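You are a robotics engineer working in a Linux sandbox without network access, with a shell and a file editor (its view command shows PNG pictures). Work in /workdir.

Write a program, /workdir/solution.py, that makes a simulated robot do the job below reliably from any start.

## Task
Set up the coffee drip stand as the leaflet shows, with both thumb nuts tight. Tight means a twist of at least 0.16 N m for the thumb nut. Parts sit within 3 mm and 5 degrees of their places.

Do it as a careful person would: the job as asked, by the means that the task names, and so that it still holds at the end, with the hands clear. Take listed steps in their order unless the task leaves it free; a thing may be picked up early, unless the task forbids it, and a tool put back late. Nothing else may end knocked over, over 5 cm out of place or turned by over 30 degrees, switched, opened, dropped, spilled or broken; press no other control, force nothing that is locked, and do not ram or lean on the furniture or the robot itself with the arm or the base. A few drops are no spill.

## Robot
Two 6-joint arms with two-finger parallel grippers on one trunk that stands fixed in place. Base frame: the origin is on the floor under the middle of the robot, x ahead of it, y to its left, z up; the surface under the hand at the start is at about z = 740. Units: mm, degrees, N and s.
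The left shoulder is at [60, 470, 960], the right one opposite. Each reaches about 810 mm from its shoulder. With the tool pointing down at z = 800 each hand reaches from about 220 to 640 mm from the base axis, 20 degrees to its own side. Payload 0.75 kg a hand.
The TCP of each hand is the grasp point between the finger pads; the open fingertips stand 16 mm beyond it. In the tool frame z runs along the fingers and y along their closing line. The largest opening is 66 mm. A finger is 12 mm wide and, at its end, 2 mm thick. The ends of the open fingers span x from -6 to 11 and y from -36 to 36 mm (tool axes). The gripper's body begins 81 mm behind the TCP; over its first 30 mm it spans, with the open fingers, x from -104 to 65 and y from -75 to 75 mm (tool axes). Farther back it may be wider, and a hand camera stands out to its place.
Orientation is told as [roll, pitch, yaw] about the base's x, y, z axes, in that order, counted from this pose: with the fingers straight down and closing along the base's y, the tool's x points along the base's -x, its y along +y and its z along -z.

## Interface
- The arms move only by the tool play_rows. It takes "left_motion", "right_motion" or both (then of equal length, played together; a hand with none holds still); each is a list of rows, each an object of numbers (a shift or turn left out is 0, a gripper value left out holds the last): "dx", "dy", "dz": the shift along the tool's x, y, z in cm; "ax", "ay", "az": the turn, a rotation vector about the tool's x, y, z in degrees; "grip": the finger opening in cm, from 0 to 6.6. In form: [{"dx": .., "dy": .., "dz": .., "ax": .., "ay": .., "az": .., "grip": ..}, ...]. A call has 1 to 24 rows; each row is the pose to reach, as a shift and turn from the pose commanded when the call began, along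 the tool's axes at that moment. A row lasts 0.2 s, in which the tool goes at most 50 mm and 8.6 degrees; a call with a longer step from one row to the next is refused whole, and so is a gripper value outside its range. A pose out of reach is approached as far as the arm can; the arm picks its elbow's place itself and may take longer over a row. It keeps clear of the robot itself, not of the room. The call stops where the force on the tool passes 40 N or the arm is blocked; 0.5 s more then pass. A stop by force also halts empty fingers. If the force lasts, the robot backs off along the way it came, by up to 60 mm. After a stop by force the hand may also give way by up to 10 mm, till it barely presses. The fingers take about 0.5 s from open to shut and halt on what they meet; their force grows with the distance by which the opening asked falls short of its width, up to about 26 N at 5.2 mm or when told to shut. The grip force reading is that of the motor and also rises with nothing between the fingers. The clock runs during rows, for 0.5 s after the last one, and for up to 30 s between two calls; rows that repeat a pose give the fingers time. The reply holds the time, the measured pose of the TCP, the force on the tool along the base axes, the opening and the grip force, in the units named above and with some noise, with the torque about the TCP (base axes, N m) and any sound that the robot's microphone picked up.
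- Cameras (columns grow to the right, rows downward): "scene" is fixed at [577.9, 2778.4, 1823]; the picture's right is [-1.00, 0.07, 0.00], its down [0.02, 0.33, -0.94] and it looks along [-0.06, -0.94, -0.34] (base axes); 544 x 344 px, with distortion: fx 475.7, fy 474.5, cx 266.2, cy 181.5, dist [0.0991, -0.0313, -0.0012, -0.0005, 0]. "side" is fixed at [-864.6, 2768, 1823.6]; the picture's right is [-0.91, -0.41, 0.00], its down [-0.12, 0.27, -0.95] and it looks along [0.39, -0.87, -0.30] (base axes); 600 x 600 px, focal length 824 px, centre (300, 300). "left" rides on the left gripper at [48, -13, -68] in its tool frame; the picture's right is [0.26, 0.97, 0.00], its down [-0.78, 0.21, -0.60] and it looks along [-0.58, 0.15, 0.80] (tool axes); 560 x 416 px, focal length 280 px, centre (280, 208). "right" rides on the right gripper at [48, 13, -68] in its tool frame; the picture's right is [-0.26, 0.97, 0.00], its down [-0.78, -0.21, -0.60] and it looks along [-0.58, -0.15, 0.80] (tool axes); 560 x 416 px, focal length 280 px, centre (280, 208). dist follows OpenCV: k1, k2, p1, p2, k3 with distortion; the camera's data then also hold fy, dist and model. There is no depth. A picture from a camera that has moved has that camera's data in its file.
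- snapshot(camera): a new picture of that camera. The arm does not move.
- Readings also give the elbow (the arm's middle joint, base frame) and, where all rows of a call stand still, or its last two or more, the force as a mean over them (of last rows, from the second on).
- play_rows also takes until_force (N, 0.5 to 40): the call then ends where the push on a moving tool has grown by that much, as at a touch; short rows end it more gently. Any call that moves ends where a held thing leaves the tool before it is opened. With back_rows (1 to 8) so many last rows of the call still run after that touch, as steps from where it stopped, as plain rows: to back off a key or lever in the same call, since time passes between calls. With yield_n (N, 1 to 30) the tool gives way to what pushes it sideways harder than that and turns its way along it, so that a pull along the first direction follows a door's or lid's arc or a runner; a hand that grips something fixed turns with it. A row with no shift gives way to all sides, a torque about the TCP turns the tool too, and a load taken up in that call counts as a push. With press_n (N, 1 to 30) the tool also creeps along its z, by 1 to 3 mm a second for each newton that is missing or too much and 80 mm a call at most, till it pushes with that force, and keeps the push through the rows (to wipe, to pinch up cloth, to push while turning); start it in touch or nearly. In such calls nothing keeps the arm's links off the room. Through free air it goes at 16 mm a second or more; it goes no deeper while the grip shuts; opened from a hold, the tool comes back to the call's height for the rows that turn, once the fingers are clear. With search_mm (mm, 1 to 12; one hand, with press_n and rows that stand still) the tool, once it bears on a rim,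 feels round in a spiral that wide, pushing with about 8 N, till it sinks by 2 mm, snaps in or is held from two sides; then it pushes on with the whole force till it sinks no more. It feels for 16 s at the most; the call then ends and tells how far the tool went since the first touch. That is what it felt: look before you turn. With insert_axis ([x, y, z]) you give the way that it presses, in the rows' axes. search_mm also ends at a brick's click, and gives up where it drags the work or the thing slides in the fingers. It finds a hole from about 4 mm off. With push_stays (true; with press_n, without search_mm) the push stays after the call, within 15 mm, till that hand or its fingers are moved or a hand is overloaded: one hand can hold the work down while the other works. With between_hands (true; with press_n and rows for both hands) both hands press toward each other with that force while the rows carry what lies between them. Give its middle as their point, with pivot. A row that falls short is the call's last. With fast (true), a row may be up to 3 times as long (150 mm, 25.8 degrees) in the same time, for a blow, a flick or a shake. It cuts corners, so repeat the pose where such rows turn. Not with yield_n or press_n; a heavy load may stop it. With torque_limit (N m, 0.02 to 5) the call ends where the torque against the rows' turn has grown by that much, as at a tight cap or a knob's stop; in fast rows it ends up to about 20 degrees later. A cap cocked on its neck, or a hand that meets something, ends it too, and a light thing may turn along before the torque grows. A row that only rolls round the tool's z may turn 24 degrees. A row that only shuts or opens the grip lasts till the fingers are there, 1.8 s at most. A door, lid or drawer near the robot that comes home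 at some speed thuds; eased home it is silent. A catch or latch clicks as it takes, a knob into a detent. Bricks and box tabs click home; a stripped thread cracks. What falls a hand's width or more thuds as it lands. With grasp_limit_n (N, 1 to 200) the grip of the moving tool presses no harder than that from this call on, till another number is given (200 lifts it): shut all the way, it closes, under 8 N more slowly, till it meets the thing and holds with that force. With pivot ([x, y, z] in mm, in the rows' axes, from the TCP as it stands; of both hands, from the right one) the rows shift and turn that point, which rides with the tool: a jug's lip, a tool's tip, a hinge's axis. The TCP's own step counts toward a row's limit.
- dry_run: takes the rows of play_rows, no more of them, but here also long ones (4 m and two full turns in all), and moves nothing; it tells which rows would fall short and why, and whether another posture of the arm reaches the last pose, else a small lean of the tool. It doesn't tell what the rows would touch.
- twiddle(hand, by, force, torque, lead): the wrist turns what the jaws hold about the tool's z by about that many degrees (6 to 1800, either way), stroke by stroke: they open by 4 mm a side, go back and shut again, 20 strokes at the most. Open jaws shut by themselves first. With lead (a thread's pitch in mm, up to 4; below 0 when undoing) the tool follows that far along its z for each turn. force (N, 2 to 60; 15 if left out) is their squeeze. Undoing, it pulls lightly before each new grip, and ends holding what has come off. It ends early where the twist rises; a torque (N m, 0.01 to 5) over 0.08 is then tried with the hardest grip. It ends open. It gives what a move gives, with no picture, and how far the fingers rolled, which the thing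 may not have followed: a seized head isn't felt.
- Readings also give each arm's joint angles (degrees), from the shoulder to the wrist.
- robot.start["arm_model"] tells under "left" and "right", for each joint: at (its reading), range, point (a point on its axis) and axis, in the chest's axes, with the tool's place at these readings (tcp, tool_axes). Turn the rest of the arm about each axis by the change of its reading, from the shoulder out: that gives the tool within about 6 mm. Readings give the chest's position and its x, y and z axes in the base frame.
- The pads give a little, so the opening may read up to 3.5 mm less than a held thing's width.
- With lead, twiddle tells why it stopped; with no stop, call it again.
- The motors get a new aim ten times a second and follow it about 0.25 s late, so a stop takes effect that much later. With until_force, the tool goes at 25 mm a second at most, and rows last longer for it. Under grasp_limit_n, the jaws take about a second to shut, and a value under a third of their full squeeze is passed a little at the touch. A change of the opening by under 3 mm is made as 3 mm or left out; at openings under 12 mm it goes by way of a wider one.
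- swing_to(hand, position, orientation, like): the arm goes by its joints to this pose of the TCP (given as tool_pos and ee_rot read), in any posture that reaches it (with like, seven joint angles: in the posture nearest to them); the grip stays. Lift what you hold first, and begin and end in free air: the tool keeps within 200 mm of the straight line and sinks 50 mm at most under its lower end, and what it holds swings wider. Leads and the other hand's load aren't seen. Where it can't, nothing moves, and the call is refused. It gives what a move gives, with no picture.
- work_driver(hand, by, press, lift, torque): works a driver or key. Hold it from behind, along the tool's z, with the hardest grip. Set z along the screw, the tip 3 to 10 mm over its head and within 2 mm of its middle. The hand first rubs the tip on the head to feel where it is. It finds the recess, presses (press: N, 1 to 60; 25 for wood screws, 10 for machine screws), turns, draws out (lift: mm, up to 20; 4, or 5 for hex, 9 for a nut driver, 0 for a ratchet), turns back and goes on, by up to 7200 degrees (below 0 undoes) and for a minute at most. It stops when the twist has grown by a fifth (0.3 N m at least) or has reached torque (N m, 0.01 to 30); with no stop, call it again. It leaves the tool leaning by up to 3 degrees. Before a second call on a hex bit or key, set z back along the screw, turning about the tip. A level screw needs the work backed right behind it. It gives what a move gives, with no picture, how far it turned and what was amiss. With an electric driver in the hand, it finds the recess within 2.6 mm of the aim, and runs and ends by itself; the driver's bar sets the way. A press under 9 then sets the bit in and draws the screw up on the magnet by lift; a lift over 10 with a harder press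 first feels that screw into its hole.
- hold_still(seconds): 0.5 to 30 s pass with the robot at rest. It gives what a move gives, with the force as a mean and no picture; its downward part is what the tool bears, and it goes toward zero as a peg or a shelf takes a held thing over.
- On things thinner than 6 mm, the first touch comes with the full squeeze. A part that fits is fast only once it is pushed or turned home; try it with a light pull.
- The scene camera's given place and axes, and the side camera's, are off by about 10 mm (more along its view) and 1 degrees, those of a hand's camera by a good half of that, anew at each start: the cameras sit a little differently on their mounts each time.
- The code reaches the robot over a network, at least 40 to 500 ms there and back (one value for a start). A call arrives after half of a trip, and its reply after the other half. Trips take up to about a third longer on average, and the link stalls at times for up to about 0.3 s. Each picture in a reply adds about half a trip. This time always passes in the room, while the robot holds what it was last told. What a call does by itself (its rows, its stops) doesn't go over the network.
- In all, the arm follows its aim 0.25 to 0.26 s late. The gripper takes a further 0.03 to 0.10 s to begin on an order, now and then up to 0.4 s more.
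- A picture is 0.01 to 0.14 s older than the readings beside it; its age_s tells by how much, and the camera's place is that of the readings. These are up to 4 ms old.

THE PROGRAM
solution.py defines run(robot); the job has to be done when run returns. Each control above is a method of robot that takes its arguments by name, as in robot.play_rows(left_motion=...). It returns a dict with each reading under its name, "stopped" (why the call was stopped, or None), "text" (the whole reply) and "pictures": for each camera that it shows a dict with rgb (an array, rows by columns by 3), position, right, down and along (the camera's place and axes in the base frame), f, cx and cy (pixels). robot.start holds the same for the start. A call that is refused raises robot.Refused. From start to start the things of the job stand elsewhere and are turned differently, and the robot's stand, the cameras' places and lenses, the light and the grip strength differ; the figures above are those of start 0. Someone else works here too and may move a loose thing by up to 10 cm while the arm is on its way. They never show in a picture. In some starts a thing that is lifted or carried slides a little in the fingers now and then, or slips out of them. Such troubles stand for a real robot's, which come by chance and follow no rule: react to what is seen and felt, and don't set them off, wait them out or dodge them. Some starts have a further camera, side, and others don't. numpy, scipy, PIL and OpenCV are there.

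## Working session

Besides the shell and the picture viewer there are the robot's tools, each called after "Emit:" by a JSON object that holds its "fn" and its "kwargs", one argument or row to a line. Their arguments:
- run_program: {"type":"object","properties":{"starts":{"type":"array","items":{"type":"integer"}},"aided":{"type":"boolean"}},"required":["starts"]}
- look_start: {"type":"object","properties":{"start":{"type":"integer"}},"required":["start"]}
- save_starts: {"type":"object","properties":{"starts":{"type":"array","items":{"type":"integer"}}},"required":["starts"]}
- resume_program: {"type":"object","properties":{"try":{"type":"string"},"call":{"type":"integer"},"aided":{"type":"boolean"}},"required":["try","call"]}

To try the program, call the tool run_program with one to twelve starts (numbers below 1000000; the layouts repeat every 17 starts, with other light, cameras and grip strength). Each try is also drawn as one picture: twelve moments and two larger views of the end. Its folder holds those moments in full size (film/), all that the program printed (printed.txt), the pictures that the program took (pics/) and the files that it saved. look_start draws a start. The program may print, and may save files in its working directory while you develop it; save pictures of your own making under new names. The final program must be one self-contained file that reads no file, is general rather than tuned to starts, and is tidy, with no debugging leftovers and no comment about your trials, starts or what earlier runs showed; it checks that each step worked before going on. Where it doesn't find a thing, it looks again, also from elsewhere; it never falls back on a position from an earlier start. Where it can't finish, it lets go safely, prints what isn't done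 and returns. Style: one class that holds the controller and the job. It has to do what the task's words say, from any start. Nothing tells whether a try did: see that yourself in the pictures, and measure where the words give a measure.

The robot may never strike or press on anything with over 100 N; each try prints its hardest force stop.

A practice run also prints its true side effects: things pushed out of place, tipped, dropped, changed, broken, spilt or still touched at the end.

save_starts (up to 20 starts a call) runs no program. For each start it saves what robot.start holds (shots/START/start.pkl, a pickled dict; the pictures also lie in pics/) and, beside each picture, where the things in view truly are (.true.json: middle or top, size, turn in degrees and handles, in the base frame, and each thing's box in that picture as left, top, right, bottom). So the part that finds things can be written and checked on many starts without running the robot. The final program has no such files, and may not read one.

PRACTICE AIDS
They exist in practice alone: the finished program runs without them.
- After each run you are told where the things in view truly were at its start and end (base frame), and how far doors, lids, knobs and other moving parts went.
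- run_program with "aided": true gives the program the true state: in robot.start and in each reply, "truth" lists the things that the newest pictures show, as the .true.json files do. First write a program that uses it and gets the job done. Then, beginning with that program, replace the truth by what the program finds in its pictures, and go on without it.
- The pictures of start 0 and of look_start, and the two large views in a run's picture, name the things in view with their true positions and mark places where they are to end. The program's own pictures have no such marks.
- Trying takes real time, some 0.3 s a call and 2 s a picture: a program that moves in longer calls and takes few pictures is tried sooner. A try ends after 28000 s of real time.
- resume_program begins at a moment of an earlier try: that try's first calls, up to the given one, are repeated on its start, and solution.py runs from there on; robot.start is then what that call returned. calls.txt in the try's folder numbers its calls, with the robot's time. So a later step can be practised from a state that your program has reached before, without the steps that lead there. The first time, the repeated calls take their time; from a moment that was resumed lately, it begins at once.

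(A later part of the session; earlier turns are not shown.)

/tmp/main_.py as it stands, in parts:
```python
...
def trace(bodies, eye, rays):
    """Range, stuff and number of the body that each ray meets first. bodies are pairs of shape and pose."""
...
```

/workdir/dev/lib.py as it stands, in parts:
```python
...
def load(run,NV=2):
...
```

```bash
cd /workdir && cat src/l_handling.py src/z_run.py
```

```text
    # ------------------------------------------------------------ taking and putting

    def reach_for(self, arm, thing, grip, width, room):
        """Brings the open fingers round a part, looking at it on the way."""
        self.park(self.other(arm))
        self.travel(arm, self.standoff(arm, thing.pose @ grip, opened(width, room)), opened(width, room))
        for way in (22, 0):
            if not thing.placed:
                self.loosen(thing, spread(.5, 1))
            quality = self.look(arm, thing)
            if quality is not None and quality < GOOD_FIT - .08 * min(self.setbacks, 2) - .1 * (way == 0) and not thing.placed:
                self.forget(thing)
                raise RuntimeError('the %s is not where it was' % thing.kind)
            T = thing.pose @ grip
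            if not np.isfinite(self.holding_costs(arm, thing, T[None], width, room)[0]):
                raise RuntimeError('the grip on the %s is blocked' % thing.kind)
            self.settle(arm, backed(T, way), 3 if way else 1)

    def holds(self, arm, width):
        return max(width - 6, 1) < arm.width < width + 4

    def centre(self, thing, grip):
        """Takes in that the closing fingers have centred a part and turned it square to their pads."""
        self.loosen(thing, spread([.7, 2, .7], 3))
        A, information = np.zeros((6, len(self.cov))), np.diag(spread([1e3, .5, 1e3], [2.5, 1e3, 1.5]) ** -2)
        A[:, thing.states] = lever(-thing.pose[:3, 3])
        self.correct(A, information, information @ delta(np.eye(4), thing.pose @ grip))

    def take(self, plan):
        arm, thing = plan.arm, plan.thing
        self.reach_for(arm, thing, plan.grip, plan.width, 7)
        self.set_grip(arm, 0)
        if not self.holds(arm, plan.width):
            self.loosen(thing, spread(3, 4))
            raise RuntimeError('the fingers missed the %s' % thing.kind)
        self.hand_over(thing, arm)
        thing.pose = inv(plan.held) @ plan.grip @ thing.pose
        self.centre(thing, plan.held)
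        thing.width = arm.width
        self.move(arm, shifted(self.tool(arm), rise_of(thing.kind) * UP), 8)

    def check_load(self, arm):
        """Makes sure that the load is still in the fingers, and sees how it sits there."""
        if not self.holds(arm, arm.load.width):
            raise RuntimeError('the %s slipped' % arm.load.kind)
        self.loosen(arm.load, .3 * IN_HAND)
        self.look(arm, arm.load)

    def way_in(self, arm, seat):
        """The cost of seating the load as it is held, the turn of its symmetry for that, and the height for letting go."""
        thing, spins = arm.load, GRIPS[arm.load.kind].spins
        choices = [(cost + more, turned_by, drop) for drop, more in self.drops(seat) for cost, turned_by in
                   zip(self.holding_costs(arm, thing, shifted(self.seat_pose(seat), drop * UP) @ spins @ inv(thing.pose), arm.width, 3.5), spins)]
        return min(choices, key=lambda choice: choice[0])

    def put(self, arm, seat):
        """Seats the load, lets go and checks the result."""
        thing, helper = arm.load, self.other(arm)
        self.check_load(arm)

        def goal(height):
            return shifted(self.seat_pose(seat) @ turned_by, height * UP) @ inv(thing.pose)

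        for attempt in range(3):
            cost, turned_by, drop = self.way_in(arm, seat)
            if not np.isfinite(cost):
                raise RuntimeError('the %s cannot be seated as it is held' % thing.kind)
            if norm(delta(goal(seat.depth + 15), self.tool(arm)) / spread(40, 15)) > 1:
                self.park(helper)
                self.travel(arm, goal(seat.depth + 28))
            self.settle(arm, goal(seat.depth + 15), 4)
            self.check_load(arm)
            self.watch(helper, thing, seat, goal(drop), .35 if seat.final else 2.5)
            if np.isfinite(self.holding_costs(arm, thing, goal(drop)[None], arm.width, 3.5)[0]):
                self.settle(arm, goal(seat.depth + 5), max(.8, seat.room / 2))
                if self.work_in(arm, seat, goal, drop):
                    break
            self.move(arm, shifted(self.tool(arm), (seat.depth + 15 - self.off_seat(thing, seat)[Z]) * UP), 8, free=False)
            self.loosen(thing, 2 * IN_HAND)
            self.stir(1.5)
        else:
            raise RuntimeError('the %s does not go in' % thing.kind)
        if 1.1 < seat.room < 5:
            self.settle(arm, shifted(goal(drop), self.evening_out(seat)), .9, free=False)
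        self.release(arm, seat, drop)
        if seat.final:
            self.confirm(arm, thing, seat)

    def evening_out(self, seat):
        """A shift within a seat that halves how far the seat is off its place over the base."""
        x, y, _ = carry(inv(self.base.pose), self.seat_pose(seat)[:3, 3])
        return self.base.pose[:3, :2] @ np.clip(np.array([-x, CUP_Y * round(y / CUP_Y) - y]) / 2, -seat.room / 2, seat.room / 2)

    def rub(self, arm, goal, radius):
        """Presses toward a tool pose, going round it in a level circle on the way. A long load is also wagged."""
        if radius:
            angles = np.linspace(0, 4 * np.pi, 25)
            reach = radius * np.minimum(1, np.minimum(angles, angles[::-1]) / 1.5)
            middle = pose(self.where(arm.load)[:3, 3])
            wag = middle @ spin(reach * np.sin(1.5 * angles) * (arm.load.shape.radius > 90) / 140) @ inv(middle)
            self.drive(arm, self.joints_for(arm, np.r_[shifted(wag @ goal, reach[:, None] * turn(Z, angles)[..., X] + UP), [goal]]), free=False)
            self.stir(.15 * radius)
        else:
            self.move(arm, goal, 4, free=False)

    def work_in(self, arm, seat, goal, floor):
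        """Lowers the load into its seat. Where it is held up, it is rubbed round in growing circles."""
        radius, aside, height = 0, np.zeros(3), self.off_seat(arm.load, seat)[Z]
        while radius < 5:
            before = min(height, seat.depth)
            self.rub(arm, shifted(goal(max(before - 8, floor - 2.5)), aside), radius)
            off = self.off_seat(arm.load, seat)
            height = off[Z]
            if height < floor + max(1.3, seat.depth / 12) + 3 * (floor > 0 or not seat.final):
                return True
            if height < seat.depth - 3:
                aside = (off - np.clip(off, -seat.room, seat.room)) * [1, 1, 0]
            radius = 0 if height < before - 2.5 else radius + 1.5
        return False

    def release(self, arm, seat, drop):
        """Lets go of the load, which should come to rest upright in its seat, and draws back."""
        thing, width = arm.load, opened(arm.width, 4)
        self.set_grip(arm, width)
        self.hand_over(thing, None)
        self.loosen(thing, spread([.5 + drop / 10, .5 + drop / 10, 3 + drop], [2, 2, .5]))
        rest = shifted(levelled(thing.pose), -self.off_seat(thing, seat)[Z] * UP)
        self.pin(thing, rest, spread([1e3, 1e3, .6], [.6, .6, 1e3]), seat.supports[0])
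        self.move(arm, self.standoff(arm, self.tool(arm), width), 12)

    def sits(self, thing, seat):
        """Whether the map has a part in its seat. A narrow seat sets the place by itself; in a wide one it has to be met."""
        off, allowed = self.off_seat(thing, seat), (2.2 if seat.room > 2.5 else 3) + .2 * self.setbacks
        return norm(off[:2]) < allowed and abs(off[Z]) < 2.4 + .2 * self.setbacks and tilt_of(thing.pose) < 4 * DEG

    def confirm(self, arm, thing, seat):
        """Checks by sight that a part sits in its seat, from new places while there is doubt."""
        quality = max(self.look(eye, thing) or 0 for eye in (arm, self.other(arm)))
        for eye, enough in ((arm, CLEAR_FIT), (self.other(arm), .5), (arm, GOOD_FIT)):
            if quality > enough and self.sits(thing, seat):
                break
            self.loosen(thing, spread(1, 1))
            self.park(self.other(eye))
            T, _ = self.vantage(eye, thing, seat, self.tool(self.other(eye)))
            if T is not None:
                self.travel(eye, T, OPEN)
                quality = max(quality, self.look(eye, thing) or 0)
        if quality < .25:
            self.forget(thing)
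            raise RuntimeError('the %s is not in its seat' % thing.kind)
        if not self.sits(thing, seat):
            raise RuntimeError('the %s sits askew' % thing.kind)
        thing.placed, seat.part = True, thing
        rest = shifted(levelled(thing.pose), -self.off_seat(thing, seat))
        self.pin(thing, rest, spread([seat.room, seat.room, .6], [.6, .6, 1e3]), seat.supports[0])

    # ------------------------------------------------------------ screwing

    def strokes_for(self, nut, seat):
        """The arm that turns a nut best, and its grips on the nut from the start of a stroke to its end."""
        grips, lengths = GRIPS['nut'], np.arange(1, 11)
        costs = self.grip_costs(nut, self.seat_pose(seat), 6) + grips.cost[:, None]
        worst = np.maximum.accumulate([np.roll(costs, k, -1) for k in (0, *lengths)])[1:] + (40 / lengths)[:, None, None, None]
        if not np.isfinite(worst.min()):
            raise RuntimeError('no hand can turn the nut')
        k, a, g, s = np.unravel_index(worst.argmin(), worst.shape)
        return self.arms[a], spin((s - np.arange(2 * lengths[k] + 1) / 2) * 2 * np.pi / len(grips.spins)) @ grips.pose[g]

    def stroke(self, arm, seat, grips):
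        """Turns the nut once and goes back with open fingers. Gives the angle and whether the twist stopped it."""
        nut, width = seat.part, GRIPS['nut'].width[0]
        axis = pose(nut.pose[:3, 3], self.seat_pose(seat)[:3, :3])
        self.settle(arm, axis @ grips[0], 1.6)
        self.set_grip(arm, 0)
        if not self.holds(arm, width):
            raise RuntimeError('the fingers missed the nut')
        start = self.tool(arm)
        ran = self.drive(arm, self.joints_for(arm, shifted(axis, -1.5 * UP) @ grips[1:]), free=False, torque_limit=TWIST)
        angle = -delta(self.tool(arm), start)[5]
        self.set_grip(arm, opened(width, 6))
        nut.pose = shifted(nut.pose, -UP * min(PITCH * angle / (2 * np.pi), max(self.off_seat(nut, seat)[Z], 0)))
        self.loosen(nut, spread([.1, .1, .2], 0))
        passed = np.argmin(norm((axis @ grips)[:, :3, Y] - self.tool(arm)[:3, Y]))
        self.drive(arm, self.joints_for(arm, axis @ grips[passed::-1]))
        return angle, not ran

    def tighten(self, seat):
        """Runs a nut down its stud until the twist stops a stroke, and stops the next one before it has got far."""
        nut, turned, stops, angle = seat.part, 0, 0, 0
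        arm, grips = self.strokes_for(nut, seat)
        grips_on_nut = inv(pose(R=nut.pose[:3, :3])) @ pose(R=self.seat_pose(seat)[:3, :3]) @ grips[0]
        self.reach_for(arm, nut, grips_on_nut, GRIPS['nut'].width[0], 6)
        while stops < (2 if angle < 20 * DEG else 5):
            angle, stopped = self.stroke(arm, seat, grips)
            turned, stops = turned + angle, (stops + 1) * stopped
            if turned > 2 * np.pi * (RUN + 3) / PITCH:
                raise RuntimeError('the nut does not tighten')
        self.move(arm, self.standoff(arm, self.tool(arm), arm.width), 12)
        self.stir(1.5)
        self.loosen(nut, spread([.2, .2, 2], 0))
        self.confirm(arm, nut, seat)
        seat.tight = True

    # ------------------------------------------------------------ the job

    def recover(self):
        """After a setback: gets the hands clear, and puts down or gives up for lost what they held."""
        for arm in self.arms:
            if arm.load and not self.holds(arm, arm.load.width):
                self.forget(arm.load)
            if arm.load:
                self.set_down(arm)
            else:
                self.set_grip(arm, opened(arm.width, 5))
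                if self.pose_cost(arm, self.tool(arm)[None], arm.width, self.obstacles(), extra=10)[0] > 1:
                    self.move(arm, self.standoff(arm, self.tool(arm), arm.width), 12)

    def set_down(self, arm):
        spots = self.free_spots(arm.load, 60)
        self.put(arm, min(spots, key=lambda spot: self.way_in(arm, spot)[0]))

    def persist(self, step, done, tries, needed=True):
        """Repeats a step until its aim is reached, getting clear after each setback."""
        self.setbacks, trouble = 0, None
        for _ in range(tries):
            if done():
                return
            try:
                if trouble:
                    self.recover()
                trouble = None
                step()
            except (RuntimeError, self.robot.Refused) as error:
                self.setbacks, trouble = self.setbacks + 1, error
                self.report(error)
        if needed and not done():
            raise RuntimeError(trouble)

    def report(self, trouble):
        print('setback:', trouble)

    def carry_out(self, plan):
        if not np.isfinite(plan.cost):
            raise RuntimeError('no grip takes the part to its place')
        self.take(plan)
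        self.put(plan.arm, plan.seat)

    def shut_in(self):
        return [thing for thing in self.loose_parts() if thing.shape.radius < 90 and behind_stand(inv(self.board) @ thing.pose)]

    def fit_next(self, kind, seats):
        """Brings a part nearer to a free seat, or only checks it if it seems to sit there already."""
        seats = [seat for seat in seats if not seat.part]
        self.seek(kind, [self.seat_pose(seat) for seat in seats])
        for thing in self.parts(kind):
            for seat in seats:
                if not thing.placed and self.sits(thing, seat):
                    return self.confirm(self.arms[int(thing.pose[Y, 3] < 0)], thing, seat)
        self.carry_out(self.plan(kind, seats))

    def fit_all(self, kind):
        seats = self.seats_for(kind)
        self.persist(lambda: self.fit_next(kind, seats), lambda: all(seat.part for seat in seats), 7 + 4 * len(seats))
        return seats

    def do_step(self, kind):
        seats = self.fit_all(kind)
        for seat in seats if kind == 'nut' else []:
            seat.place, seat.tight = seat.place - RUN * UP, False
            self.persist(lambda: self.tighten(seat), lambda: seat.tight, 5)

    def let_go(self):
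        """Leaves both hands empty and clear of the work, as far as that can be done."""
        for step in (self.recover, self.recover, *(lambda arm=arm: self.park(arm) for arm in self.arms)):
            try:
                step()
            except (RuntimeError, self.robot.Refused) as error:
                self.report(error)

    def assemble(self):
        left = list(STEPS)
        try:
            self.persist(self.survey, lambda: len(self.things) > 1, 3)
            self.persist(lambda: self.carry_out(self.plans_aside(self.shut_in()[0])[0]), lambda: not self.shut_in(), 6, needed=False)
            while left:
                self.do_step(left[0])
                left.pop(0)
        except RuntimeError as error:
            print('Not done: %s. The reason: %s.' % (', '.join(left), error))
        self.let_go()


def run(robot):
    DripStand(robot).assemble()
```

```bash
cd /workdir && cat dev/trace.py dev/full.py dev/ev.py dev/ed.py dev/lib.py; ls dev runs shots
```

```text
import pickle, time, traceback
np.set_printoptions(precision=1,suppress=True,linewidth=200)
class Traced(DripStand):
    """dev only: logs what the program does"""
    def __init__(s,robot):
        class R:
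            start=robot.start; Refused=robot.Refused
            def __getattr__(r,n):
                def f(**kw):
                    s.calls+=1
                    try: rep=getattr(robot,n)(**kw)
                    except robot.Refused as e:
                        s.say('  REFUSED',n,e); raise
                    s.last=(n,kw); s.t=rep.get('t',s.t)
                    if 'truth' in rep and n=='snapshot': s.truth=rep['truth']
                    s.raw.append((n,kw,{k:v for k,v in rep.items() if k!='pictures'}))
                    if rep.get('stopped') or 'out of reach' in rep['text']: s.say('  STOP',rep.get('stopped'),'|',rep['text'][:120].replace('\n',' '))
                    snd=[l for l in rep['text'].split('\n') if 'sound' in l.lower() or 'thud' in l or 'heard' in l]
                    if snd: s.say('  SOUND',snd)
                    return rep
                return f
        if len(robot.start.get('pictures',{}))<2:
            R.start=dict(robot.hold_still(seconds=.5),pictures={n:robot.snapshot(camera=n)['pictures'][n] for n in('left','right')})
        s.calls=0; s.t=0; s.raw=[]; s.shots=[]; s.out=open('log.txt','w'); s.truth=None; s.t0=time.process_time(); s.troubles=[]; s.w0=time.time()
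        super().__init__(R())
    def say(s,*a): print(f'{s.calls:4d} {s.t:5.0f}',*a,file=s.out,flush=True)
    def snap(s,arm):
        v=super().snap(arm); v.call=s.calls; return v
    def absorb(s,v,only=None,suspect=None):
        F=super().absorb(v,only,suspect)
        if only is None:
            s.shots.append(dict(call=v.call,arm=v.arm.name,camera=v.camera,mount=v.arm.mount,width=v.width,other=v.other_arm,lens=(v.lens.focal,v.lens.centre),things=[(t.kind,s.where(t),F.get(id(t))) for t in s.things],truth=s.truth))
            txt=' '.join(f"{'*' if t.holder else '?' if t is suspect else ''}{t.kind[:4]}:{F[id(t)]:.2f}" for t in s.things if id(t) in F and (t.holder or t is s.base or t is suspect or (s.seat and any(t is u for u in s.seat.supports))))
            s.say('  look',v.arm.name[0],txt, *[f'| hand {a.load.kind} {delta(a.load.pose,s.held0[a.name])/spread(1,1)}' for a in s.arms if a.load], s.miss())
        return F
    seat=None; held0={}
    def follow(s,view,thing,quality):
        T=s.where(thing); r=super().follow(view,thing,quality)
        if r: s.say('  FOLLOWED',thing.kind,f'{quality:.2f}',delta(s.where(thing),T)/spread(1,1))
        return r
    def miss(s):
        for a in s.arms:
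            if a.load and s.seat is not None:
                return f'| off {s.off_seat(a.load,s.seat)} tilt {tilt_of(s.where(a.load))/DEG:.1f} sd {s.doubt(a.load,s.seat,s.cov):.2f}'
        return ''
    def hand_over(s,thing,holder):
        super().hand_over(thing,holder)
        if holder: s.held0[holder.name]=thing.pose
    def settle(s,arm,goal,*a,**k):
        c=s.calls; r=super().settle(arm,goal,*a,**k); s.say('  settle',s.calls-c,(delta(s.tool(arm),goal)/spread(1,1))[:3]); return r
    def set_grip(s,arm,width,**k):
        T=s.tool(arm); r=super().set_grip(arm,width,**k); s.say(f'  grip {width:.0f} -> {arm.width:.1f} f{s.reply[arm.name+"_finger_force"]} moved',delta(s.tool(arm),T)[:3]); return r
    def plan(s,kind,seats):
        t=time.process_time(); r=super().plan(kind,seats); s.say(f'  plan cpu {time.process_time()-t:.1f}'); return r
    def take(s,plan):
        thing=plan.thing; T=s.where(thing)@plan.grip; s.say('TAKE',thing.kind,plan.arm.name,'SKEW' if norm(delta(plan.grip,plan.held))>.01 else '',f'cost {plan.cost:.1f} at',s.where(thing)[:3,3],f'tilt {tilt_of(thing.pose)/DEG:.0f} grip',(plan.grip@[0,0,10,1])[:3],f'lean {180-tilt_of(T)/DEG:.0f} heading {np.arctan2(-T[0,1],T[1,1])/DEG:.0f}'); return super().take(plan)
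    def put(s,arm,seat,*a,**k):
        s.seat=seat; thing=arm.load; s.say('PUT',thing.kind,arm.name,s.seat_pose(seat)[:3,3],'' if seat.final else 'STAGED')
        try: return super().put(arm,seat,*a,**k)
        finally:
            s.seat=None; s.say('  end off',s.off_seat(thing,seat),f'tilt {tilt_of(s.where(thing))/DEG:.1f}')
    def vantage(s,arm,thing,seat,seated):
        t=time.process_time(); T,d=super().vantage(arm,thing,seat,seated); s.say(f'  vantage {s.doubt(thing,seat,s.cov):.2f}->{d:.2f} cpu {time.process_time()-t:.1f}',None if T is None else T[:3,3]); return T,d
    def rub(s,arm,goal,radius,*a,**k):
        r=super().rub(arm,goal,radius,*a,**k); s.say(f'  rub {radius}',(delta(s.tool(arm),goal)/spread(1,1)),'F',s.reply[arm.name+'_ft_force'],s.miss()); return r
    def stroke(s,arm,seat,*a,**k):
        r=super().stroke(arm,seat,*a,**k); s.say('  STROKE',np.round(r[0]/DEG),r[1:],s.off_seat(seat.part,seat)); return r
    def report(s,trouble):
        s.say('SETBACK',repr(trouble)); s.troubles.append(f'{s.calls}:{trouble}')
    def forget(s,thing):
        s.say('  FORGET',thing.kind); return super().forget(thing)
    def adopt(s,kind,fits,views):
        r=super().adopt(kind,fits,views)
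        for t,f in zip(r,fits): s.say('  adopt',kind,f'{f.quality:.2f}',t.pose[:3,3],f'tilt {tilt_of(t.pose)/DEG:.0f}')
        return r
    def do_step(s,kind):
        s.state(kind); s.dump()
        try: return super().do_step(kind)
        except RuntimeError as e:
            s.say('FAILED',kind,e); s.troubles.insert(0,'FAILED '+kind)
            if kind not in('beaker','nut','disc','lid'): raise
            s.let_go()
    def dump(s):
        s.say(f'cpu {time.process_time()-s.t0:.0f} wall {time.time()-s.w0:.0f}')
        pickle.dump(dict(shots=s.shots,raw=s.raw),open('trace.pkl','wb'))
    def state(s,name):
        d=dict(things=[{k:(v.name if k=='holder' and v else v) for k,v in vars(t).items() if k!='shape'} for t in s.things],cov=s.cov,board=s.board,arms=[{k:v for k,v in vars(a).items() if k not in('load','lens')} for a in s.arms],calls=s.calls)
        pickle.dump(d,open('before_'+name+'.pkl','wb')); s.say('STATE',name)
    def restore(s,d):
        s.things=[Record(**t,shape=SHAPES[t['kind']]) for t in d['things']]; s.cov=d['cov']; s.base=s.things[0]; s.board=d['board']
        for a,b in zip(s.arms,d['arms']): vars(a).update(b)
        for t in s.things:
            if t.holder: t.holder=s.arms[t.holder=='right']; t.holder.load=t; s.held0[t.holder.name]=t.pose
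def run(robot):
    j=Traced(robot)
    try: j.assemble()
    except Exception: j.say(traceback.format_exc()); print('CRASH',traceback.format_exc()[-300:])
    j.state('end'); j.dump(); print(f'{j.calls} calls {j.t:.0f}s', *[t[:50] for t in j.troubles[:8]],sep='; ')
"""ev.py run [pattern] : setbacks with context"""
import sys,glob,re
for d in sorted(glob.glob(f'/workdir/runs/{sys.argv[1]}*')):
    L=open(d+'/log.txt').read().split('\n'); last=None; n=0; print('==',d.split('/')[-1], [l for l in L if 'cpu' in l and 'wall' in l][-1])
    for l in L:
        if re.search(sys.argv[2] if len(sys.argv)>2 else 'SETBACK|SOUND|FAILED|REFUSED|Error',l):
            key=l[11:70]
            if key!=last: print(l.replace('RuntimeError','')[:210])
            last=key
import glob
def sub(old,new,count=1):
    hits=[f for f in glob.glob('/workdir/src/*.py') if old in open(f).read()]
    assert len(hits)==1,(len(hits),old[:80])
    s=open(hits[0]).read(); assert count==0 or s.count(old)==count,(s.count(old),old[:80]); open(hits[0],'w').write(s.replace(old,new))
def redef(name,new):
    """replace a function or method by name"""
    import re
    for f in glob.glob('/workdir/src/*.py'):
        s=open(f).read(); m=re.search(r'^( *)def '+name+r'\(',s,re.M)
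        if m:
            ind=len(m.group(1)); e=re.compile(r'\n\n*(?= {0,%d}\S)'%ind).search(s,m.end()); end=e.start() if e else len(s.rstrip('\n'))
            open(f,'w').write(s[:m.start()]+new.strip('\n')+s[end:] if new else s[:m.start()]+s[end:].lstrip('\n')); return
    raise KeyError(name)
import pickle,time,glob,sys,json,os
for f in sorted(glob.glob('/workdir/src/[a-y]_*.py')): SRC=globals().get('SRC','')+open(f).read()
open('/tmp/main_.py','w').write(SRC); exec(compile(SRC,'/tmp/main_.py','exec'))
from PIL import Image
np.set_printoptions(precision=2,suppress=True,linewidth=200)
def sheet(ims,cols,name='a',scale=1):
    H,W=ims[0].shape[:2]; rows=(len(ims)+cols-1)//cols; S=np.zeros((H*rows,W*cols,3),np.uint8)
    for k,im in enumerate(ims): S[k//cols*H:k//cols*H+H,k%cols*W:k%cols*W+W]=im
    Image.fromarray(cv2.resize(S,None,fx=scale,fy=scale,interpolation=cv2.INTER_AREA) if scale!=1 else S).save(f'/workdir/v/{name}.png')
def shown(image): return np.uint8(255*np.clip(image/1.1,0,1)**.7)
KIND={'drip pan':'pan','drip grid':'grid','stand bridge':'bridge','coffee brush':'brush','coffee beaker':'beaker','filter cup':'cup','press disc':'disc','filter lid':'lid','stand post':'post','thumb nut':'nut'}
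BASES={**{s:(510,-35) for s in range(17)},0:(460,15),3:(460,15),1:(560,15),12:(560,15),16:(560,15),2:(560,-35),4:(510,-85),6:(610,-35),11:(510,-135)}
def layout(s):
    T={}
    for f in glob.glob(f'/workdir/shots/{s%17}/pics/000_*.true.json'):
        L=json.load(open(f)); L=L.get('things',L) if isinstance(L,dict) else L
        for t in L:
            if t['name'] in KIND: T[(KIND[t['name']],tuple(t['centre']))]=t
    return [dict(t,kind=k) for (k,c),t in sorted(T.items())]
def nominal(side): return pose([47.4,-12.3*side,-67.8],Rotation.from_euler('ZXZ',[-90-14.83*side,36.64,180],True).as_matrix())
LENS=Record(focal=279.8,centre=np.array([279.5,207.5]))
def load(run,NV=2):
    L=pickle.load(open(f'/workdir/runs/{run}/log.pkl','rb'))
    class R: start=L[0][2]
    j=DripStand(R); views=[]
    for n,kw,rep in L[1:]:
        if n=='snapshot':
            R.snapshot=lambda camera:rep; R.hold_still=lambda seconds:j.reply; v=j.snap(j.arms[kw['camera']=='right']); v.truth=rep.get('truth'); views.append(v)
        elif 'left_tool_pos' in rep: j.note(rep)
    for a in j.arms:
        V=[v for v in views if v.arm is a][:NV]
        a.mount,q=fit_mount(V,a.mount); a.mq=q
    return j,views
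def overlay(j,v,fits=None,k=1,camera=None):
    im=cv2.resize(shown(v.image),None,fx=k,fy=k,interpolation=cv2.INTER_CUBIC); B=j.bodies(); C=v.camera if camera is None else camera
    for i,t in enumerate(j.things):
        e=visible_edges(v,C,B,i)
        if len(e.points)<6: continue
        u=project(v.lens,C,carry(B[i][1],e.points))[0]; off,w,_=measure_edges(v,C,B[i][1],e,1.5)
        for a,o,ww in zip(u,off,w): cv2.circle(im,tuple(int(x) for x in((a+.5)*k-.5)*8),4*k//2+2,(0,255,0) if ww>0 and abs(o)<1 else (255,0,255),-1,cv2.LINE_AA,3)
    return im
def true_pose(t):
    h=SHAPES[t['kind']].high[2]/2; return pose([*t['centre'][:2],t['centre'][2]-h],turn(Z,(t['yaw']+90)*DEG))
def crop(j,v,point,half=45,k=4,raw=False):
    u=project(v.lens,v.camera,np.array([point],float))[0][0].round().astype(int)
    im=cv2.resize(shown(v.image),None,fx=k,fy=k,interpolation=cv2.INTER_CUBIC) if raw else overlay(j,v,k=k)
    im=np.pad(im,((half*k,)*2,(half*k,)*2,(0,0))); u=np.clip(u,0,[559,415])*k
    return im[u[1]:u[1]+2*half*k,u[0]:u[0]+2*half*k]
def truth_map(s,run=None):
    j,V=load(run or f'008_start{s}')
    j.add_thing('base',pose([*BASES[s%17],748]),spread([1,1,.1],[.02,.02,.1]))
    for t in layout(s):
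        if not t['tilt']:
            T=true_pose(t); T[2,3]=756 if t['kind']=='bridge' else 748
            j.add_thing(t['kind'],T,spread([.3,.3,.05],[.05,.05,.3]))
            if t['kind'] in('post','brush'): j.add_thing(dict(post='holder',brush='stand')[t['kind']],T,spread([.3,.3,.05],[.05,.05,.3]))
    for v in V+V: j.absorb(v)
    return j,V
dev:
ba.py
data.py
dims.py
ed.py
ev.py
ex1.py
ex2.py
ex3.py
ex4.py
exlib.py
fing.py
flag.py
fric.py
full.py
hook1.py
hook2.py
hook3.py
hook4.py
hook5.py
hook6.py
joints.py
kfit.py
kin0.py
lib.py
logged.py
plan_view.py
plot.py
refit.py
shapes0.py
show.py
t1.py
t10.py
t2.py
t3.py
t4.py
t5.py
t6.py
t7.py
t8.py
t9.py
tiles.py
tiles2.py
tools.py
trace.py
tru.py
vis0.py

runs:
002_start4
003_start3
004_start15
004_start2
004_start3
005_start7
006_start2
006_start3
007_start6
008_start17
008_start21
008_start22
008_start23
008_start28
008_start29
008_start31
008_start33
009_start37
010_start37
011_start37
012_start37
013_start37
014_start37
015_start37
016_start37
017_start34
017_start37
017_start39
017_start41
018_start37
019_start51
019_start52
019_start53
019_start55
019_start57
019_start59
019_start60
019_start61
019_start62
019_start63
019_start66
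019_start67

shots:
0
1
10
11
12
13
14
15
16
2
3
4
5
6
7
8
9
```

```bash
cd /workdir && python3 dev/ev.py 019 | cut -c1-170; cat dev/show.py; cat dev/t6.py
```

```text
== 019_start51  905  2008 cpu 144 wall 3169
  70   166 SETBACK ('the pan cannot be seated as it is held')
 661  1525 SETBACK ('the cup is not where it was')
 693  1589 SETBACK ('the right arm was stopped: stopped in row 7 (right hand): the held thing left the tool; the commanded pose is now the measured one')
== 019_start52 1103  2308 cpu 179 wall 4024
  95   206 SETBACK ('the pan cannot be seated as it is held')
 744  1569 SETBACK ('the cup is not where it was')
== 019_start53  947  1879 cpu 130 wall 3412
== 019_start55  667  1338 cpu 239 wall 2133
 325   642 SETBACK ('the left arm was stopped: out of reach')
 384   802 FAILED nut the left arm was stopped: out of reach
 434   894 SETBACK ('the cup is not where it was')
== 019_start57 1099  2225 cpu 160 wall 3843
 163   345 SETBACK ('the grip on the beaker is blocked')
 703  1459 SETBACK ('the left arm was stopped: stopped in row 5 (left hand): the held thing left the tool; the commanded pose is now the measured one')
 780  1599 SETBACK ('the fingers missed the nut')
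 804  1632 FAILED nut the fingers missed the nut
== 019_start59  443   784 cpu 110 wall 1119
 102   210 SETBACK ('the right arm was stopped: stopped in row 5 (right hand): the held thing left the tool; the commanded pose is now the measured one')
 167   325 SETBACK ('no grid was found')
 438   775 FAILED grid no grid was found
== 019_start60  948  2116 cpu 150 wall 3309
  62   141 SETBACK ('the left arm was stopped: stopped in row 8 (left hand): the held thing left the tool; the commanded pose is now the measured one')
 188   402 SETBACK ('the beaker cannot be seated as it is held')
 698  1603 SETBACK ('the cup is not where it was')
== 019_start61  924  2097 cpu 146 wall 3337
  59   143 SETBACK ('the pan cannot be seated as it is held')
 146   322 SETBACK ('the beaker is not where it was')
 264   572 SETBACK ('the post is not where it was')
 690  1606 SETBACK ('the cup is not where it was')
== 019_start62  902  2316 cpu 652 wall 4096
 704  1511 SETBACK ('the cup is not where it was')
 832  1752 SETBACK ('no grip takes the part to its place')
 860  2202 FAILED lid no grip takes the part to its place
== 019_start63  635  1578 cpu 586 wall 2637
  46    78 SETBACK ('no grip takes the part to its place')
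 374  1076 FAILED nut no grip takes the part to its place
== 019_start66  517  1064 cpu 279 wall 1764
  52   111 SETBACK ('the left arm was stopped: stopped in row 6 (left hand): the force on the tool passed its limit at 49 N (the readings are from after the stop); the co
 245   432 SETBACK ('the beaker is not where it was')
 332   592 SETBACK ('the post is not where it was')
 441   820 SETBACK ('no post was found')
 496   918 SETBACK ('no grip takes the part to its place')
 512  1045 FAILED post no grip takes the part to its place
== 019_start67  964  1876 cpu 129 wall 3393
"""usage: show.py run call [call...] [-k zoom] [-c x0,y0,x1,y1] [-raw]"""
exec(open('/workdir/dev/lib.py').read())
a=sys.argv[1:]; raw='-raw' in a; a=[x for x in a if x!='-raw']
def opt(n,d):
    if n in a: i=a.index(n); v=a[i+1]; del a[i:i+2]; return v
    return d
k=int(opt('-k',1)); box=[int(x) for x in opt('-c','0,0,560,416').split(',')]; cols=int(opt('-n',3))
run=glob.glob(f'/workdir/runs/{a[0]}*')[0]; S={s['call']:s for s in pickle.load(open(run+'/trace.pkl','rb'))['shots']}; ims=[]
RAW=pickle.load(open(run+'/trace.pkl','rb'))['raw']; C=[k+1 for k,r in enumerate(RAW) if r[0]=='snapshot']
PIC=dict(zip(C[::-1],sorted(glob.glob(run+'/pics/*.png'),key=lambda f:-int(os.path.basename(f).split('_')[0]))))
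for c in map(int,a[1:]):
    f=PIC[c]; v=develop(np.array(Image.open(f).convert('RGB')))
    if c in S and not raw:
        s=S[c]; v.lens=Record(focal=s['lens'][0],centre=s["lens"][1],size=(416,560)); v.camera=s['camera']; v.free=finger_free(v.lens,s['mount'],s["width"])
        if s.get('other') is not None: cover_balls(v,v.camera,*s['other'][:2])
        B=[(SHAPES[t[0]],t[1]) for t in s['things']]; im=overlay(Record(things=B,bodies=lambda:B),v,k=k)
    else: im=cv2.resize(shown(v.image),None,fx=k,fy=k,interpolation=cv2.INTER_CUBIC)
    im=np.ascontiguousarray(im[box[1]*k:box[3]*k,box[0]*k:box[2]*k]); cv2.putText(im,str(c),(4,14),0,.5,(255,0,0),2); ims.append(im)
sheet(ims,min(cols,len(ims)))
exec(open('/workdir/dev/lib.py').read())
def fake(s):
    L=pickle.load(open(f'/workdir/runs/008_start17/log.pkl','rb'))
    class R: start=L[0][2]
    j=DripStand(R); j.base=j.add_thing('base',pose([*BASES[s%17],748]),spread(1,1)); j.board=j.base.pose
    for t in layout(s):
        T=true_pose(t); c=np.array(t['centre'],float)
        if t['tilt']:
            r=c[:2]-BASES[s%17]-BOARD.mean(0); over=np.abs(r)-(BOARD[1]-BOARD.mean(0)); k=over.argmax(); out=np.eye(3)[k]*np.sign(r[k])
            R_=Rotation.from_rotvec(np.cross(UP,out)*t['tilt']*DEG).as_matrix()@T[:3,:3]; T=pose(c-R_[:,2]*SHAPES[t['kind']].high[2]/2,R_)
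        j.add_thing(t['kind'],T,spread(1,1))
        if t['kind'] in HOLDERS: j.add_thing(HOLDERS[t['kind']],T,spread(1,1))
    rng=np.random.default_rng(s)
    for a in j.arms: a.errors[:6]=rng.standard_normal(6)*[1,.4,.4,2.5,2.5,2.5]*DEG*(s>16)
    for a in j.arms: a.q=j.joints_for(a,hand_pose([300,400*a.side,1060]))
    return j
if __name__=='__main__':
  for s in [int(a) for a in sys.argv[1:]] or range(17):
    j=fake(s); t0=time.time(); out=[]
    for t in j.shut_in():
        p=j.plans_aside(t)[0]; out.append(f'aside {t.kind} {p.cost:.0f}')
        if np.isfinite(p.cost): t.pose=j.seat_pose(p.seat)
    for kind in STEPS:
        seats=j.seats_for(kind)
        for _ in range(6):
            if all(x.part for x in seats): break
            try:
                p=j.plan(kind,[x for x in seats if not x.part])
                if not np.isfinite(p.cost): raise RuntimeError('')
            except RuntimeError as e:
                out.append('!!'+kind+str(e)[:8]); t=[t for t in j.parts(kind) if not t.placed]
                for a,x in zip(t,[x for x in seats if not x.part]): a.pose=j.seat_pose(x); a.placed=True; x.part=a
                break
            t=p.thing; out.append(f"{t.kind[:4]}{p.arm.name[0].upper()}{p.cost:.0f}/{180-tilt_of(p.grip)/DEG:.0f}"+('~' if norm(delta(p.grip,p.held))>.01 else '')+('' if p.seat.final else '>'))
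            t.pose=j.seat_pose(p.seat)
            if p.seat.final: t.placed=True; p.seat.part=t
        if kind=='nut':
            for x in seats:
                if x.part:
                    x.place=x.place-RUN*UP
                    try: a,g=j.strokes_for(x.part,x); out.append(f'[{a.name[0]}{(len(g)-1)*7.5:.0f}/{180-tilt_of(g[0])/DEG:.0f}]')
                    except RuntimeError: out.append('!!screw')
    print(s,f'{time.time()-t0:.0f}s',*out,flush=True)
```

```bash
cd /workdir && sed -n 1,200p runs/019_start59/log.txt | cut -c1-200 | grep -v "settle" | sed -n 30,110p; ls runs/019_start59
```

```text
  46    84   adopt nut 0.59 [312.6 217.8 741.9] tilt 13
  46    84 STATE pan
  46    84 cpu 41 wall 246
  46    84   plan cpu 0.5
  46    84 TAKE pan left  cost 1.0 at [605.  308.6 748. ] tilt 0 grip [-43.6  20.5  14.3] lean 23 heading 61
  49   120   look l ?pan:0.95 
  52   123   look l ?pan:0.73 
  56   129   grip 0 -> 2.2 f33.6 moved [-0.1 -0.  -0.2]
  57   131 PUT pan left [511.2 -33.4 765.9] 
  59   132   look l *pan:0.74 | hand pan [-0.   0.2  0.  -0.1 -0.3  0.1] | off [ 91.7 343.2  -7.6] tilt 0.8 sd 1.56
  63   140   FOLLOWED pan 0.58 [ 0.2  1.   0.2  2.1 -0.2 -0. ]
  63   140   look l base:0.90 *pan:0.90 | hand pan [-1.  -0.  -0.4  0.1 -2.5  0.2] | off [-0.8  1.6 19.2] tilt 2.3 sd 1.89
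  63   140   vantage 1.89->0.39 cpu 1.1 [ 509.4 -125.2  913.9]
  66   148   look r base:0.57 *pan:0.65 | hand pan [-3.8  0.4  4.1 -0.2 -5.4  0.3] | off [-0.8  1.7 14.4] tilt 5.0 sd 0.40
  66   148   vantage 0.40->0.31 cpu 0.8 [ 534.1 -147.1  884.9]
  69   154   look r base:0.56 *pan:0.63 | hand pan [-3.5  0.6  4.2 -0.9 -5.3  0. ] | off [-1.   1.5 15. ] tilt 5.0 sd 0.32
  74   162   rub 0 [ 0.9 -0.5  3.9 -0.3 -0.3 -0. ] F [-3.7, 5.9, -0.1] | off [ 1.  -0.6  1.7] tilt 0.4 sd 0.36
  75   164   rub 0 [ 0.9 -0.9  4.8 -0.2 -0.2 -0.2] F [-4.7, 5.1, -0.2] | off [ 0.9 -1.1  2.5] tilt 0.2 sd 0.35
  77   171   rub 1.5 [ 1.  -0.4  2.1 -0.1 -0.3 -0.2] F [-4.8, 4.8, -1.9] | off [ 1.  -0.6 -0.1] tilt 0.3 sd 0.43
  82   177   grip 13 -> 13.2 f0.0 moved [0.1 0.2 0.3]
  85   181   look l base:0.68 ?pan:0.65 
  87   182   look r base:0.78 ?pan:0.74 
  87   182   end off [ 0.9 -0.8  0.1] tilt 0.1
  87   182 STATE grid
  87   182 cpu 45 wall 391
  87   182   plan cpu 0.2
  87   182 TAKE grid right  cost 0.4 at [ 590.1 -322.9  748.8] tilt 0 grip [ 2.   0.  24.5] lean 23 heading 0
  92   197   look r ?grid:0.79 
  95   200   look r ?grid:0.79 
 100   208   grip 0 -> 5.3 f32.9 moved [-0.2  0.6 -0.1]
 101   210   STOP stopped in row 5 (right hand): the held thing left the tool; the commanded pose is now the measured one | t: 209.5 left_tool_pos: [304.2, 400.9, 1061.9] left_ee_rot: [1.6, -2.1, -2.5
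 102   210 SETBACK RuntimeError('the right arm was stopped: stopped in row 5 (right hand): the held thing left the tool; the commanded pose is now the measured one')
 103   211   grip 66 -> 66.0 f0.0 moved [ 0.   0.  -0.1]
 103   211   FORGET grid
 104   213   grip 13 -> 13.0 f0.0 moved [0.2 0.1 0.5]
 107   217   look r base:0.53 
 110   221   look r base:0.66 
 110   221   adopt grid 0.77 [ 589.4 -322.9  748.9] tilt 0
 110   221   plan cpu 0.2
 110   221 TAKE grid right  cost 0.3 at [ 589.4 -322.9  748.9] tilt 0 grip [ 2.   0.  24.5] lean 22 heading -0
 113   227   look r ?grid:0.79 
 116   230   look r ?grid:0.80 
 119   235   grip 0 -> 5.3 f32.6 moved [0.1 0.3 0.3]
 120   237 PUT grid right [512.1 -33.6 770. ] 
 122   238   look r *grid:0.77 | hand grid [-0.3 -0.3 -0.   0.  -0.   0. ] | off [  76.8 -290.     1.5] tilt 0.4 sd 1.04
 123   242   STOP stopped in row 11 (right hand): the held thing left the tool; the commanded pose is now the measured one | t: 242.0 left_tool_pos: [304.5, 401.2, 1061.8] left_ee_rot: [1.5, -2.1, -2.
 124   243   end off [ 16.8 -29.3  74.5] tilt 0.4
 124   243 SETBACK RuntimeError('the right arm was stopped: stopped in row 11 (right hand): the held thing left the tool; the commanded pose is now the measured one')
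 125   244   grip 66 -> 66.0 f0.2 moved [-0.1 -0.   0. ]
 125   244   FORGET grid
 126   245   grip 13 -> 13.0 f0.0 moved [-0.5  0.8  0.3]
 129   249   look r base:0.63 
 132   253   look r base:0.59 
 135   259   look r base:0.67 
 138   263   look r base:0.48 
 142   273   look l base:0.76 
 145   278   look l base:0.78 
 149   288   look r  
 152   294   look r base:0.59 
 156   302   look l base:0.72 
 159   308   look l base:0.61 
 163   317   look r  
 167   325   look l  
 167   325 SETBACK RuntimeError('no grid was found')
 168   327   grip 66 -> 66.0 f0.0 moved [ 0.1  0.  -0. ]
 169   328   grip 66 -> 66.0 f0.2 moved [0. 0. 0.]
 172   333   look l base:0.74 
 175   337   look l  
 178   342   look l base:0.62 
 181   347   look l base:0.80 
 184   351   look l base:0.74 
 188   359   look r base:0.58 
 191   364   look r  
 194   369   look r base:0.19 
 197   374   look r base:0.12 
 200   378   look r base:0.67 
 200   378 SETBACK RuntimeError('no grid was found')
 201   381   grip 66 -> 66.0 f0.0 moved [-0.2 -0.2  0. ]
 202   382   grip 66 -> 66.0 f0.0 moved [ 0.  -0.1  0.1]
 206   390   look l base:0.73 
 209   394   look l  
before_end.pkl
before_grid.pkl
before_pan.pkl
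calls.txt
film
film.png
log.txt
pics
printed.txt
solution.py
trace.pkl
```

```bash
cd /workdir && python3 dev/show.py 019_start59 129 132 135 138 -n 2; python3 - <<'E'
import pickle
T=pickle.load(open('/workdir/runs/019_start59/trace.pkl','rb'))
for k in (100,101,122,123):
    n,kw,r=T['raw'][k]; print(k+1,n,r['text'][:900].replace('\n',' | '))
print(T['shots'][-1]['truth'])
E
tail -30 runs/019_start59/printed.txt | cut -c1-300
```

```text
101 play_rows t: 209.5 | left_tool_pos: [304.2, 400.9, 1061.9] | left_ee_rot: [1.6, -2.1, -2.5] | left_ft_force: [-0.7, 0.7, -0.4] | left_ft_torque: [-0.02, -0.05, 0.0] | left_width: 66.0 | left_finger_force: 0.0 | left_joint angles: [17.5, -21.0, 0.0, 111.0, -2.1, 88.4, 15.0] | left_elbow: [10.1, 486.0, 1261.1] | right_tool_pos: [586.5, -324.7, 802.5] | right_ee_rot: [-1.8, -21.7, 3.4] | right_ft_force: [-2.5, -0.2, -1.2] | right_ft_torque: [-0.01, -0.04, 0.02] | right_width: 0.0 | right_finger_force: 26.2 | right_joint angles: [18.1, 37.7, 0.0, 87.5, -12.6, 34.8, 24.0] | right_elbow: [279.0, -399.1, 1161.0] | right joints allow a turn about the tool's z of: [150.0, -200.0] | chest position: [0.1, 0.3, 960.2] | chest axes: [[1.0, 0.0, 0.0], [0.0, 1.0, 0.0], [0.0, 0.0, 1.0]] | stopped in row 5 (right hand): the held thing left the tool; the commanded pose is now the measured one
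102 play_rows t: 210.5 | left_tool_pos: [304.1, 400.9, 1061.9] | left_ee_rot: [1.6, -2.1, -2.5] | left_ft_force: [2.3, -1.3, 0.8] | left_ft_torque: [0.09, 0.04, 0.02] | left_width: 66.0 | left_finger_force: 0.0 | left_joint angles: [17.5, -21.0, 0.0, 111.0, -2.1, 88.4, 15.0] | left_elbow: [10.1, 486.0, 1261.1] | right_tool_pos: [587.0, -324.4, 802.9] | right_ee_rot: [-1.8, -21.9, 3.4] | right_ft_force: [5.1, 1.8, -2.9] | right_ft_torque: [-0.03, 0.18, -0.05] | right_width: 0.0 | right_finger_force: 25.8 | right_joint angles: [18.1, 37.7, 0.0, 87.5, -12.6, 34.7, 24.1] | right_elbow: [279.0, -399.1, 1161.0] | right joints allow a turn about the tool's z of: [150.0, -200.0] | chest position: [0.1, 0.3, 960.2] | chest axes: [[1.0, 0.0, 0.0], [0.0, 1.0, 0.0], [0.0, 0.0, 1.0]]
123 play_rows t: 242.0 | left_tool_pos: [304.5, 401.2, 1061.8] | left_ee_rot: [1.5, -2.1, -2.4] | left_ft_force: [-0.7, -0.4, -0.2] | left_ft_torque: [0.01, -0.01, 0.03] | left_width: 66.0 | left_finger_force: 0.1 | left_joint angles: [17.3, -21.0, 0.0, 111.0, -2.0, 88.4, 15.0] | left_elbow: [9.8, 485.0, 1260.9] | right_tool_pos: [525.6, -65.2, 874.8] | right_ee_rot: [-2.1, -22.6, 3.7] | right_ft_force: [-2.6, -3.3, -1.0] | right_ft_torque: [0.16, -0.09, 0.02] | right_width: 0.0 | right_finger_force: 25.7 | right_joint angles: [46.4, 49.6, 0.0, 49.9, -18.3, 66.1, 48.5] | right_elbow: [244.0, -277.0, 1109.0] | right joints allow a turn about the tool's z of: [120.0, -220.0] | chest position: [0.1, 0.3, 960.2] | chest axes: [[1.0, 0.0, 0.0], [0.0, 1.0, 0.0], [0.0, 0.0, 1.0]] | stopped in row 11 (right hand): the held thing left the tool; the commanded pose is now the measured one
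124 play_rows t: 243.0 | left_tool_pos: [304.5, 401.2, 1061.8] | left_ee_rot: [1.5, -2.1, -2.4] | left_ft_force: [0.4, 0.3, 0.3] | left_ft_torque: [-0.02, -0.01, -0.01] | left_width: 66.0 | left_finger_force: 0.0 | left_joint angles: [17.3, -21.0, 0.0, 111.0, -2.0, 88.4, 15.0] | left_elbow: [9.8, 485.0, 1260.9] | right_tool_pos: [526.3, -65.0, 876.2] | right_ee_rot: [-2.2, -22.8, 3.6] | right_ft_force: [-0.5, 0.3, -2.5] | right_ft_torque: [0.04, 0.05, -0.02] | right_width: 0.0 | right_finger_force: 26.0 | right_joint angles: [46.4, 49.6, 0.0, 49.7, -18.5, 66.1, 48.6] | right_elbow: [244.0, -277.0, 1109.0] | right joints allow a turn about the tool's z of: [120.0, -220.0] | chest position: [0.1, 0.3, 960.2] | chest axes: [[1.0, 0.0, 0.0], [0.0, 1.0, 0.0], [0.0, 0.0, 1.0]]
[{'name': 'drip pan', 'centre': [511.0, -36.0, 775.0], 'size': [196.0, 90.0, 18.0], 'yaw': 90.0, 'tilt': 0, 'foot_top_z': [766.0, 784.0]}, {'name': 'drip grid', 'centre': [587.0, -125.0, 779.0], 'size': [188.0, 82.0, 36.0], 'yaw': -102.0, 'tilt': 23, 'foot_top_z': [747.0, 812.0]}, {'name': 'stand bridge', 'centre': [352.0, -15.0, 762.0], 'size': [296.0, 58.0, 12.0], 'yaw': -100.0, 'tilt': 0, 'foot_top_z': [756.0, 768.0]}, {'name': 'coffee brush', 'centre': [370.0, -410.0, 787.0], 'size': [18.0, 18.0, 78.0], 'yaw': -90.0, 'tilt': 0, 'foot_top_z': [748.0, 826.0]}, {'name': 'coffee beaker', 'centre': [471.0, 204.0, 785.0], 'size': [58.0, 58.0, 75.0], 'yaw': 92.0, 'tilt': 0, 'foot_top_z': [748.0, 823.0]}, {'name': 'filter cup', 'centre': [480.0, -245.0, 777.0], 'size': [56.0, 56.0, 58.0], 'yaw': -90.0, 'tilt': 0, 'foot_top_z': [748.0, 806.0]}, {'name': 'press disc', 'centre': [361.0, -244.0, 767.0], 'size': [48.0, 48.0, 38.0], 'yaw': -92.0, 'tilt': 0, 'foot_top_z': [748.0, 786.0]}, {'name': 'filter lid', 'centre':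 [352.0, -351.0, 761.0], 'size': [58.0, 58.0, 26.0], 'yaw': -12.0, 'tilt': 0, 'foot_top_z': [748.0, 774.0]}, {'name': 'stand post', 'centre': [430.0, 365.0, 825.0], 'size': [16.0, 16.0, 154.0], 'yaw': -90.0, 'tilt': 0, 'foot_top_z': [748.0, 902.0]}, {'name': 'coffee beaker', 'centre': [362.0, 415.0, 782.0], 'size': [58.0, 58.0, 75.0], 'yaw': 1.0, 'tilt': 14, 'foot_top_z': [738.0, 825.0]}, {'name': 'filter cup', 'centre': [497.0, -335.0, 777.0], 'size': [56.0, 56.0, 58.0], 'yaw': 4.0, 'tilt': 0, 'foot_top_z': [748.0, 806.0]}, {'name': 'press disc', 'centre': [433.0, -412.0, 767.0], 'size': [48.0, 48.0, 38.0], 'yaw': -29.0, 'tilt': 0, 'foot_top_z': [748.0, 786.0]}, {'name': 'filter lid', 'centre': [348.0, 295.0, 761.0], 'size': [58.0, 58.0, 26.0], 'yaw': -15.0, 'tilt': 0, 'foot_top_z': [748.0, 774.0]}, {'name': 'stand post', 'centre': [495.0, 365.0, 825.0], 'size': [16.0, 16.0, 154.0], 'yaw': -90.0, 'tilt': 0, 'foot_top_z': [748.0, 902.0]}, {'name': 'thumb nut', 'centre': [311.0, 217.0, 749.0], 'size': [28.0, 28.0, 15.0], 'yaw': 105.0, 'tilt': 11, 'foot_top_z': [738.0, 759.0]}, {'name': 'thumb nut', 'centre': [404.0, 215.0, 755.0], 'size': [28.0, 28.0, 15.0], 'yaw': 147.0, 'tilt': 0, 'foot_top_z': [748.0, 763.0]}]
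Not done: grid, beaker, post, bridge, nut, cup, disc, lid, brush. The reason: no grid was found.
443 calls 784s; FAILED grid; 102:the right arm was stopped: stopped in row 5 (r; 124:the right arm was stopped: stopped in row 11 (; 167:no grid was found; 200:no grid was found; 234:no grid was found; 268:no grid was found; 302:no grid was found
```

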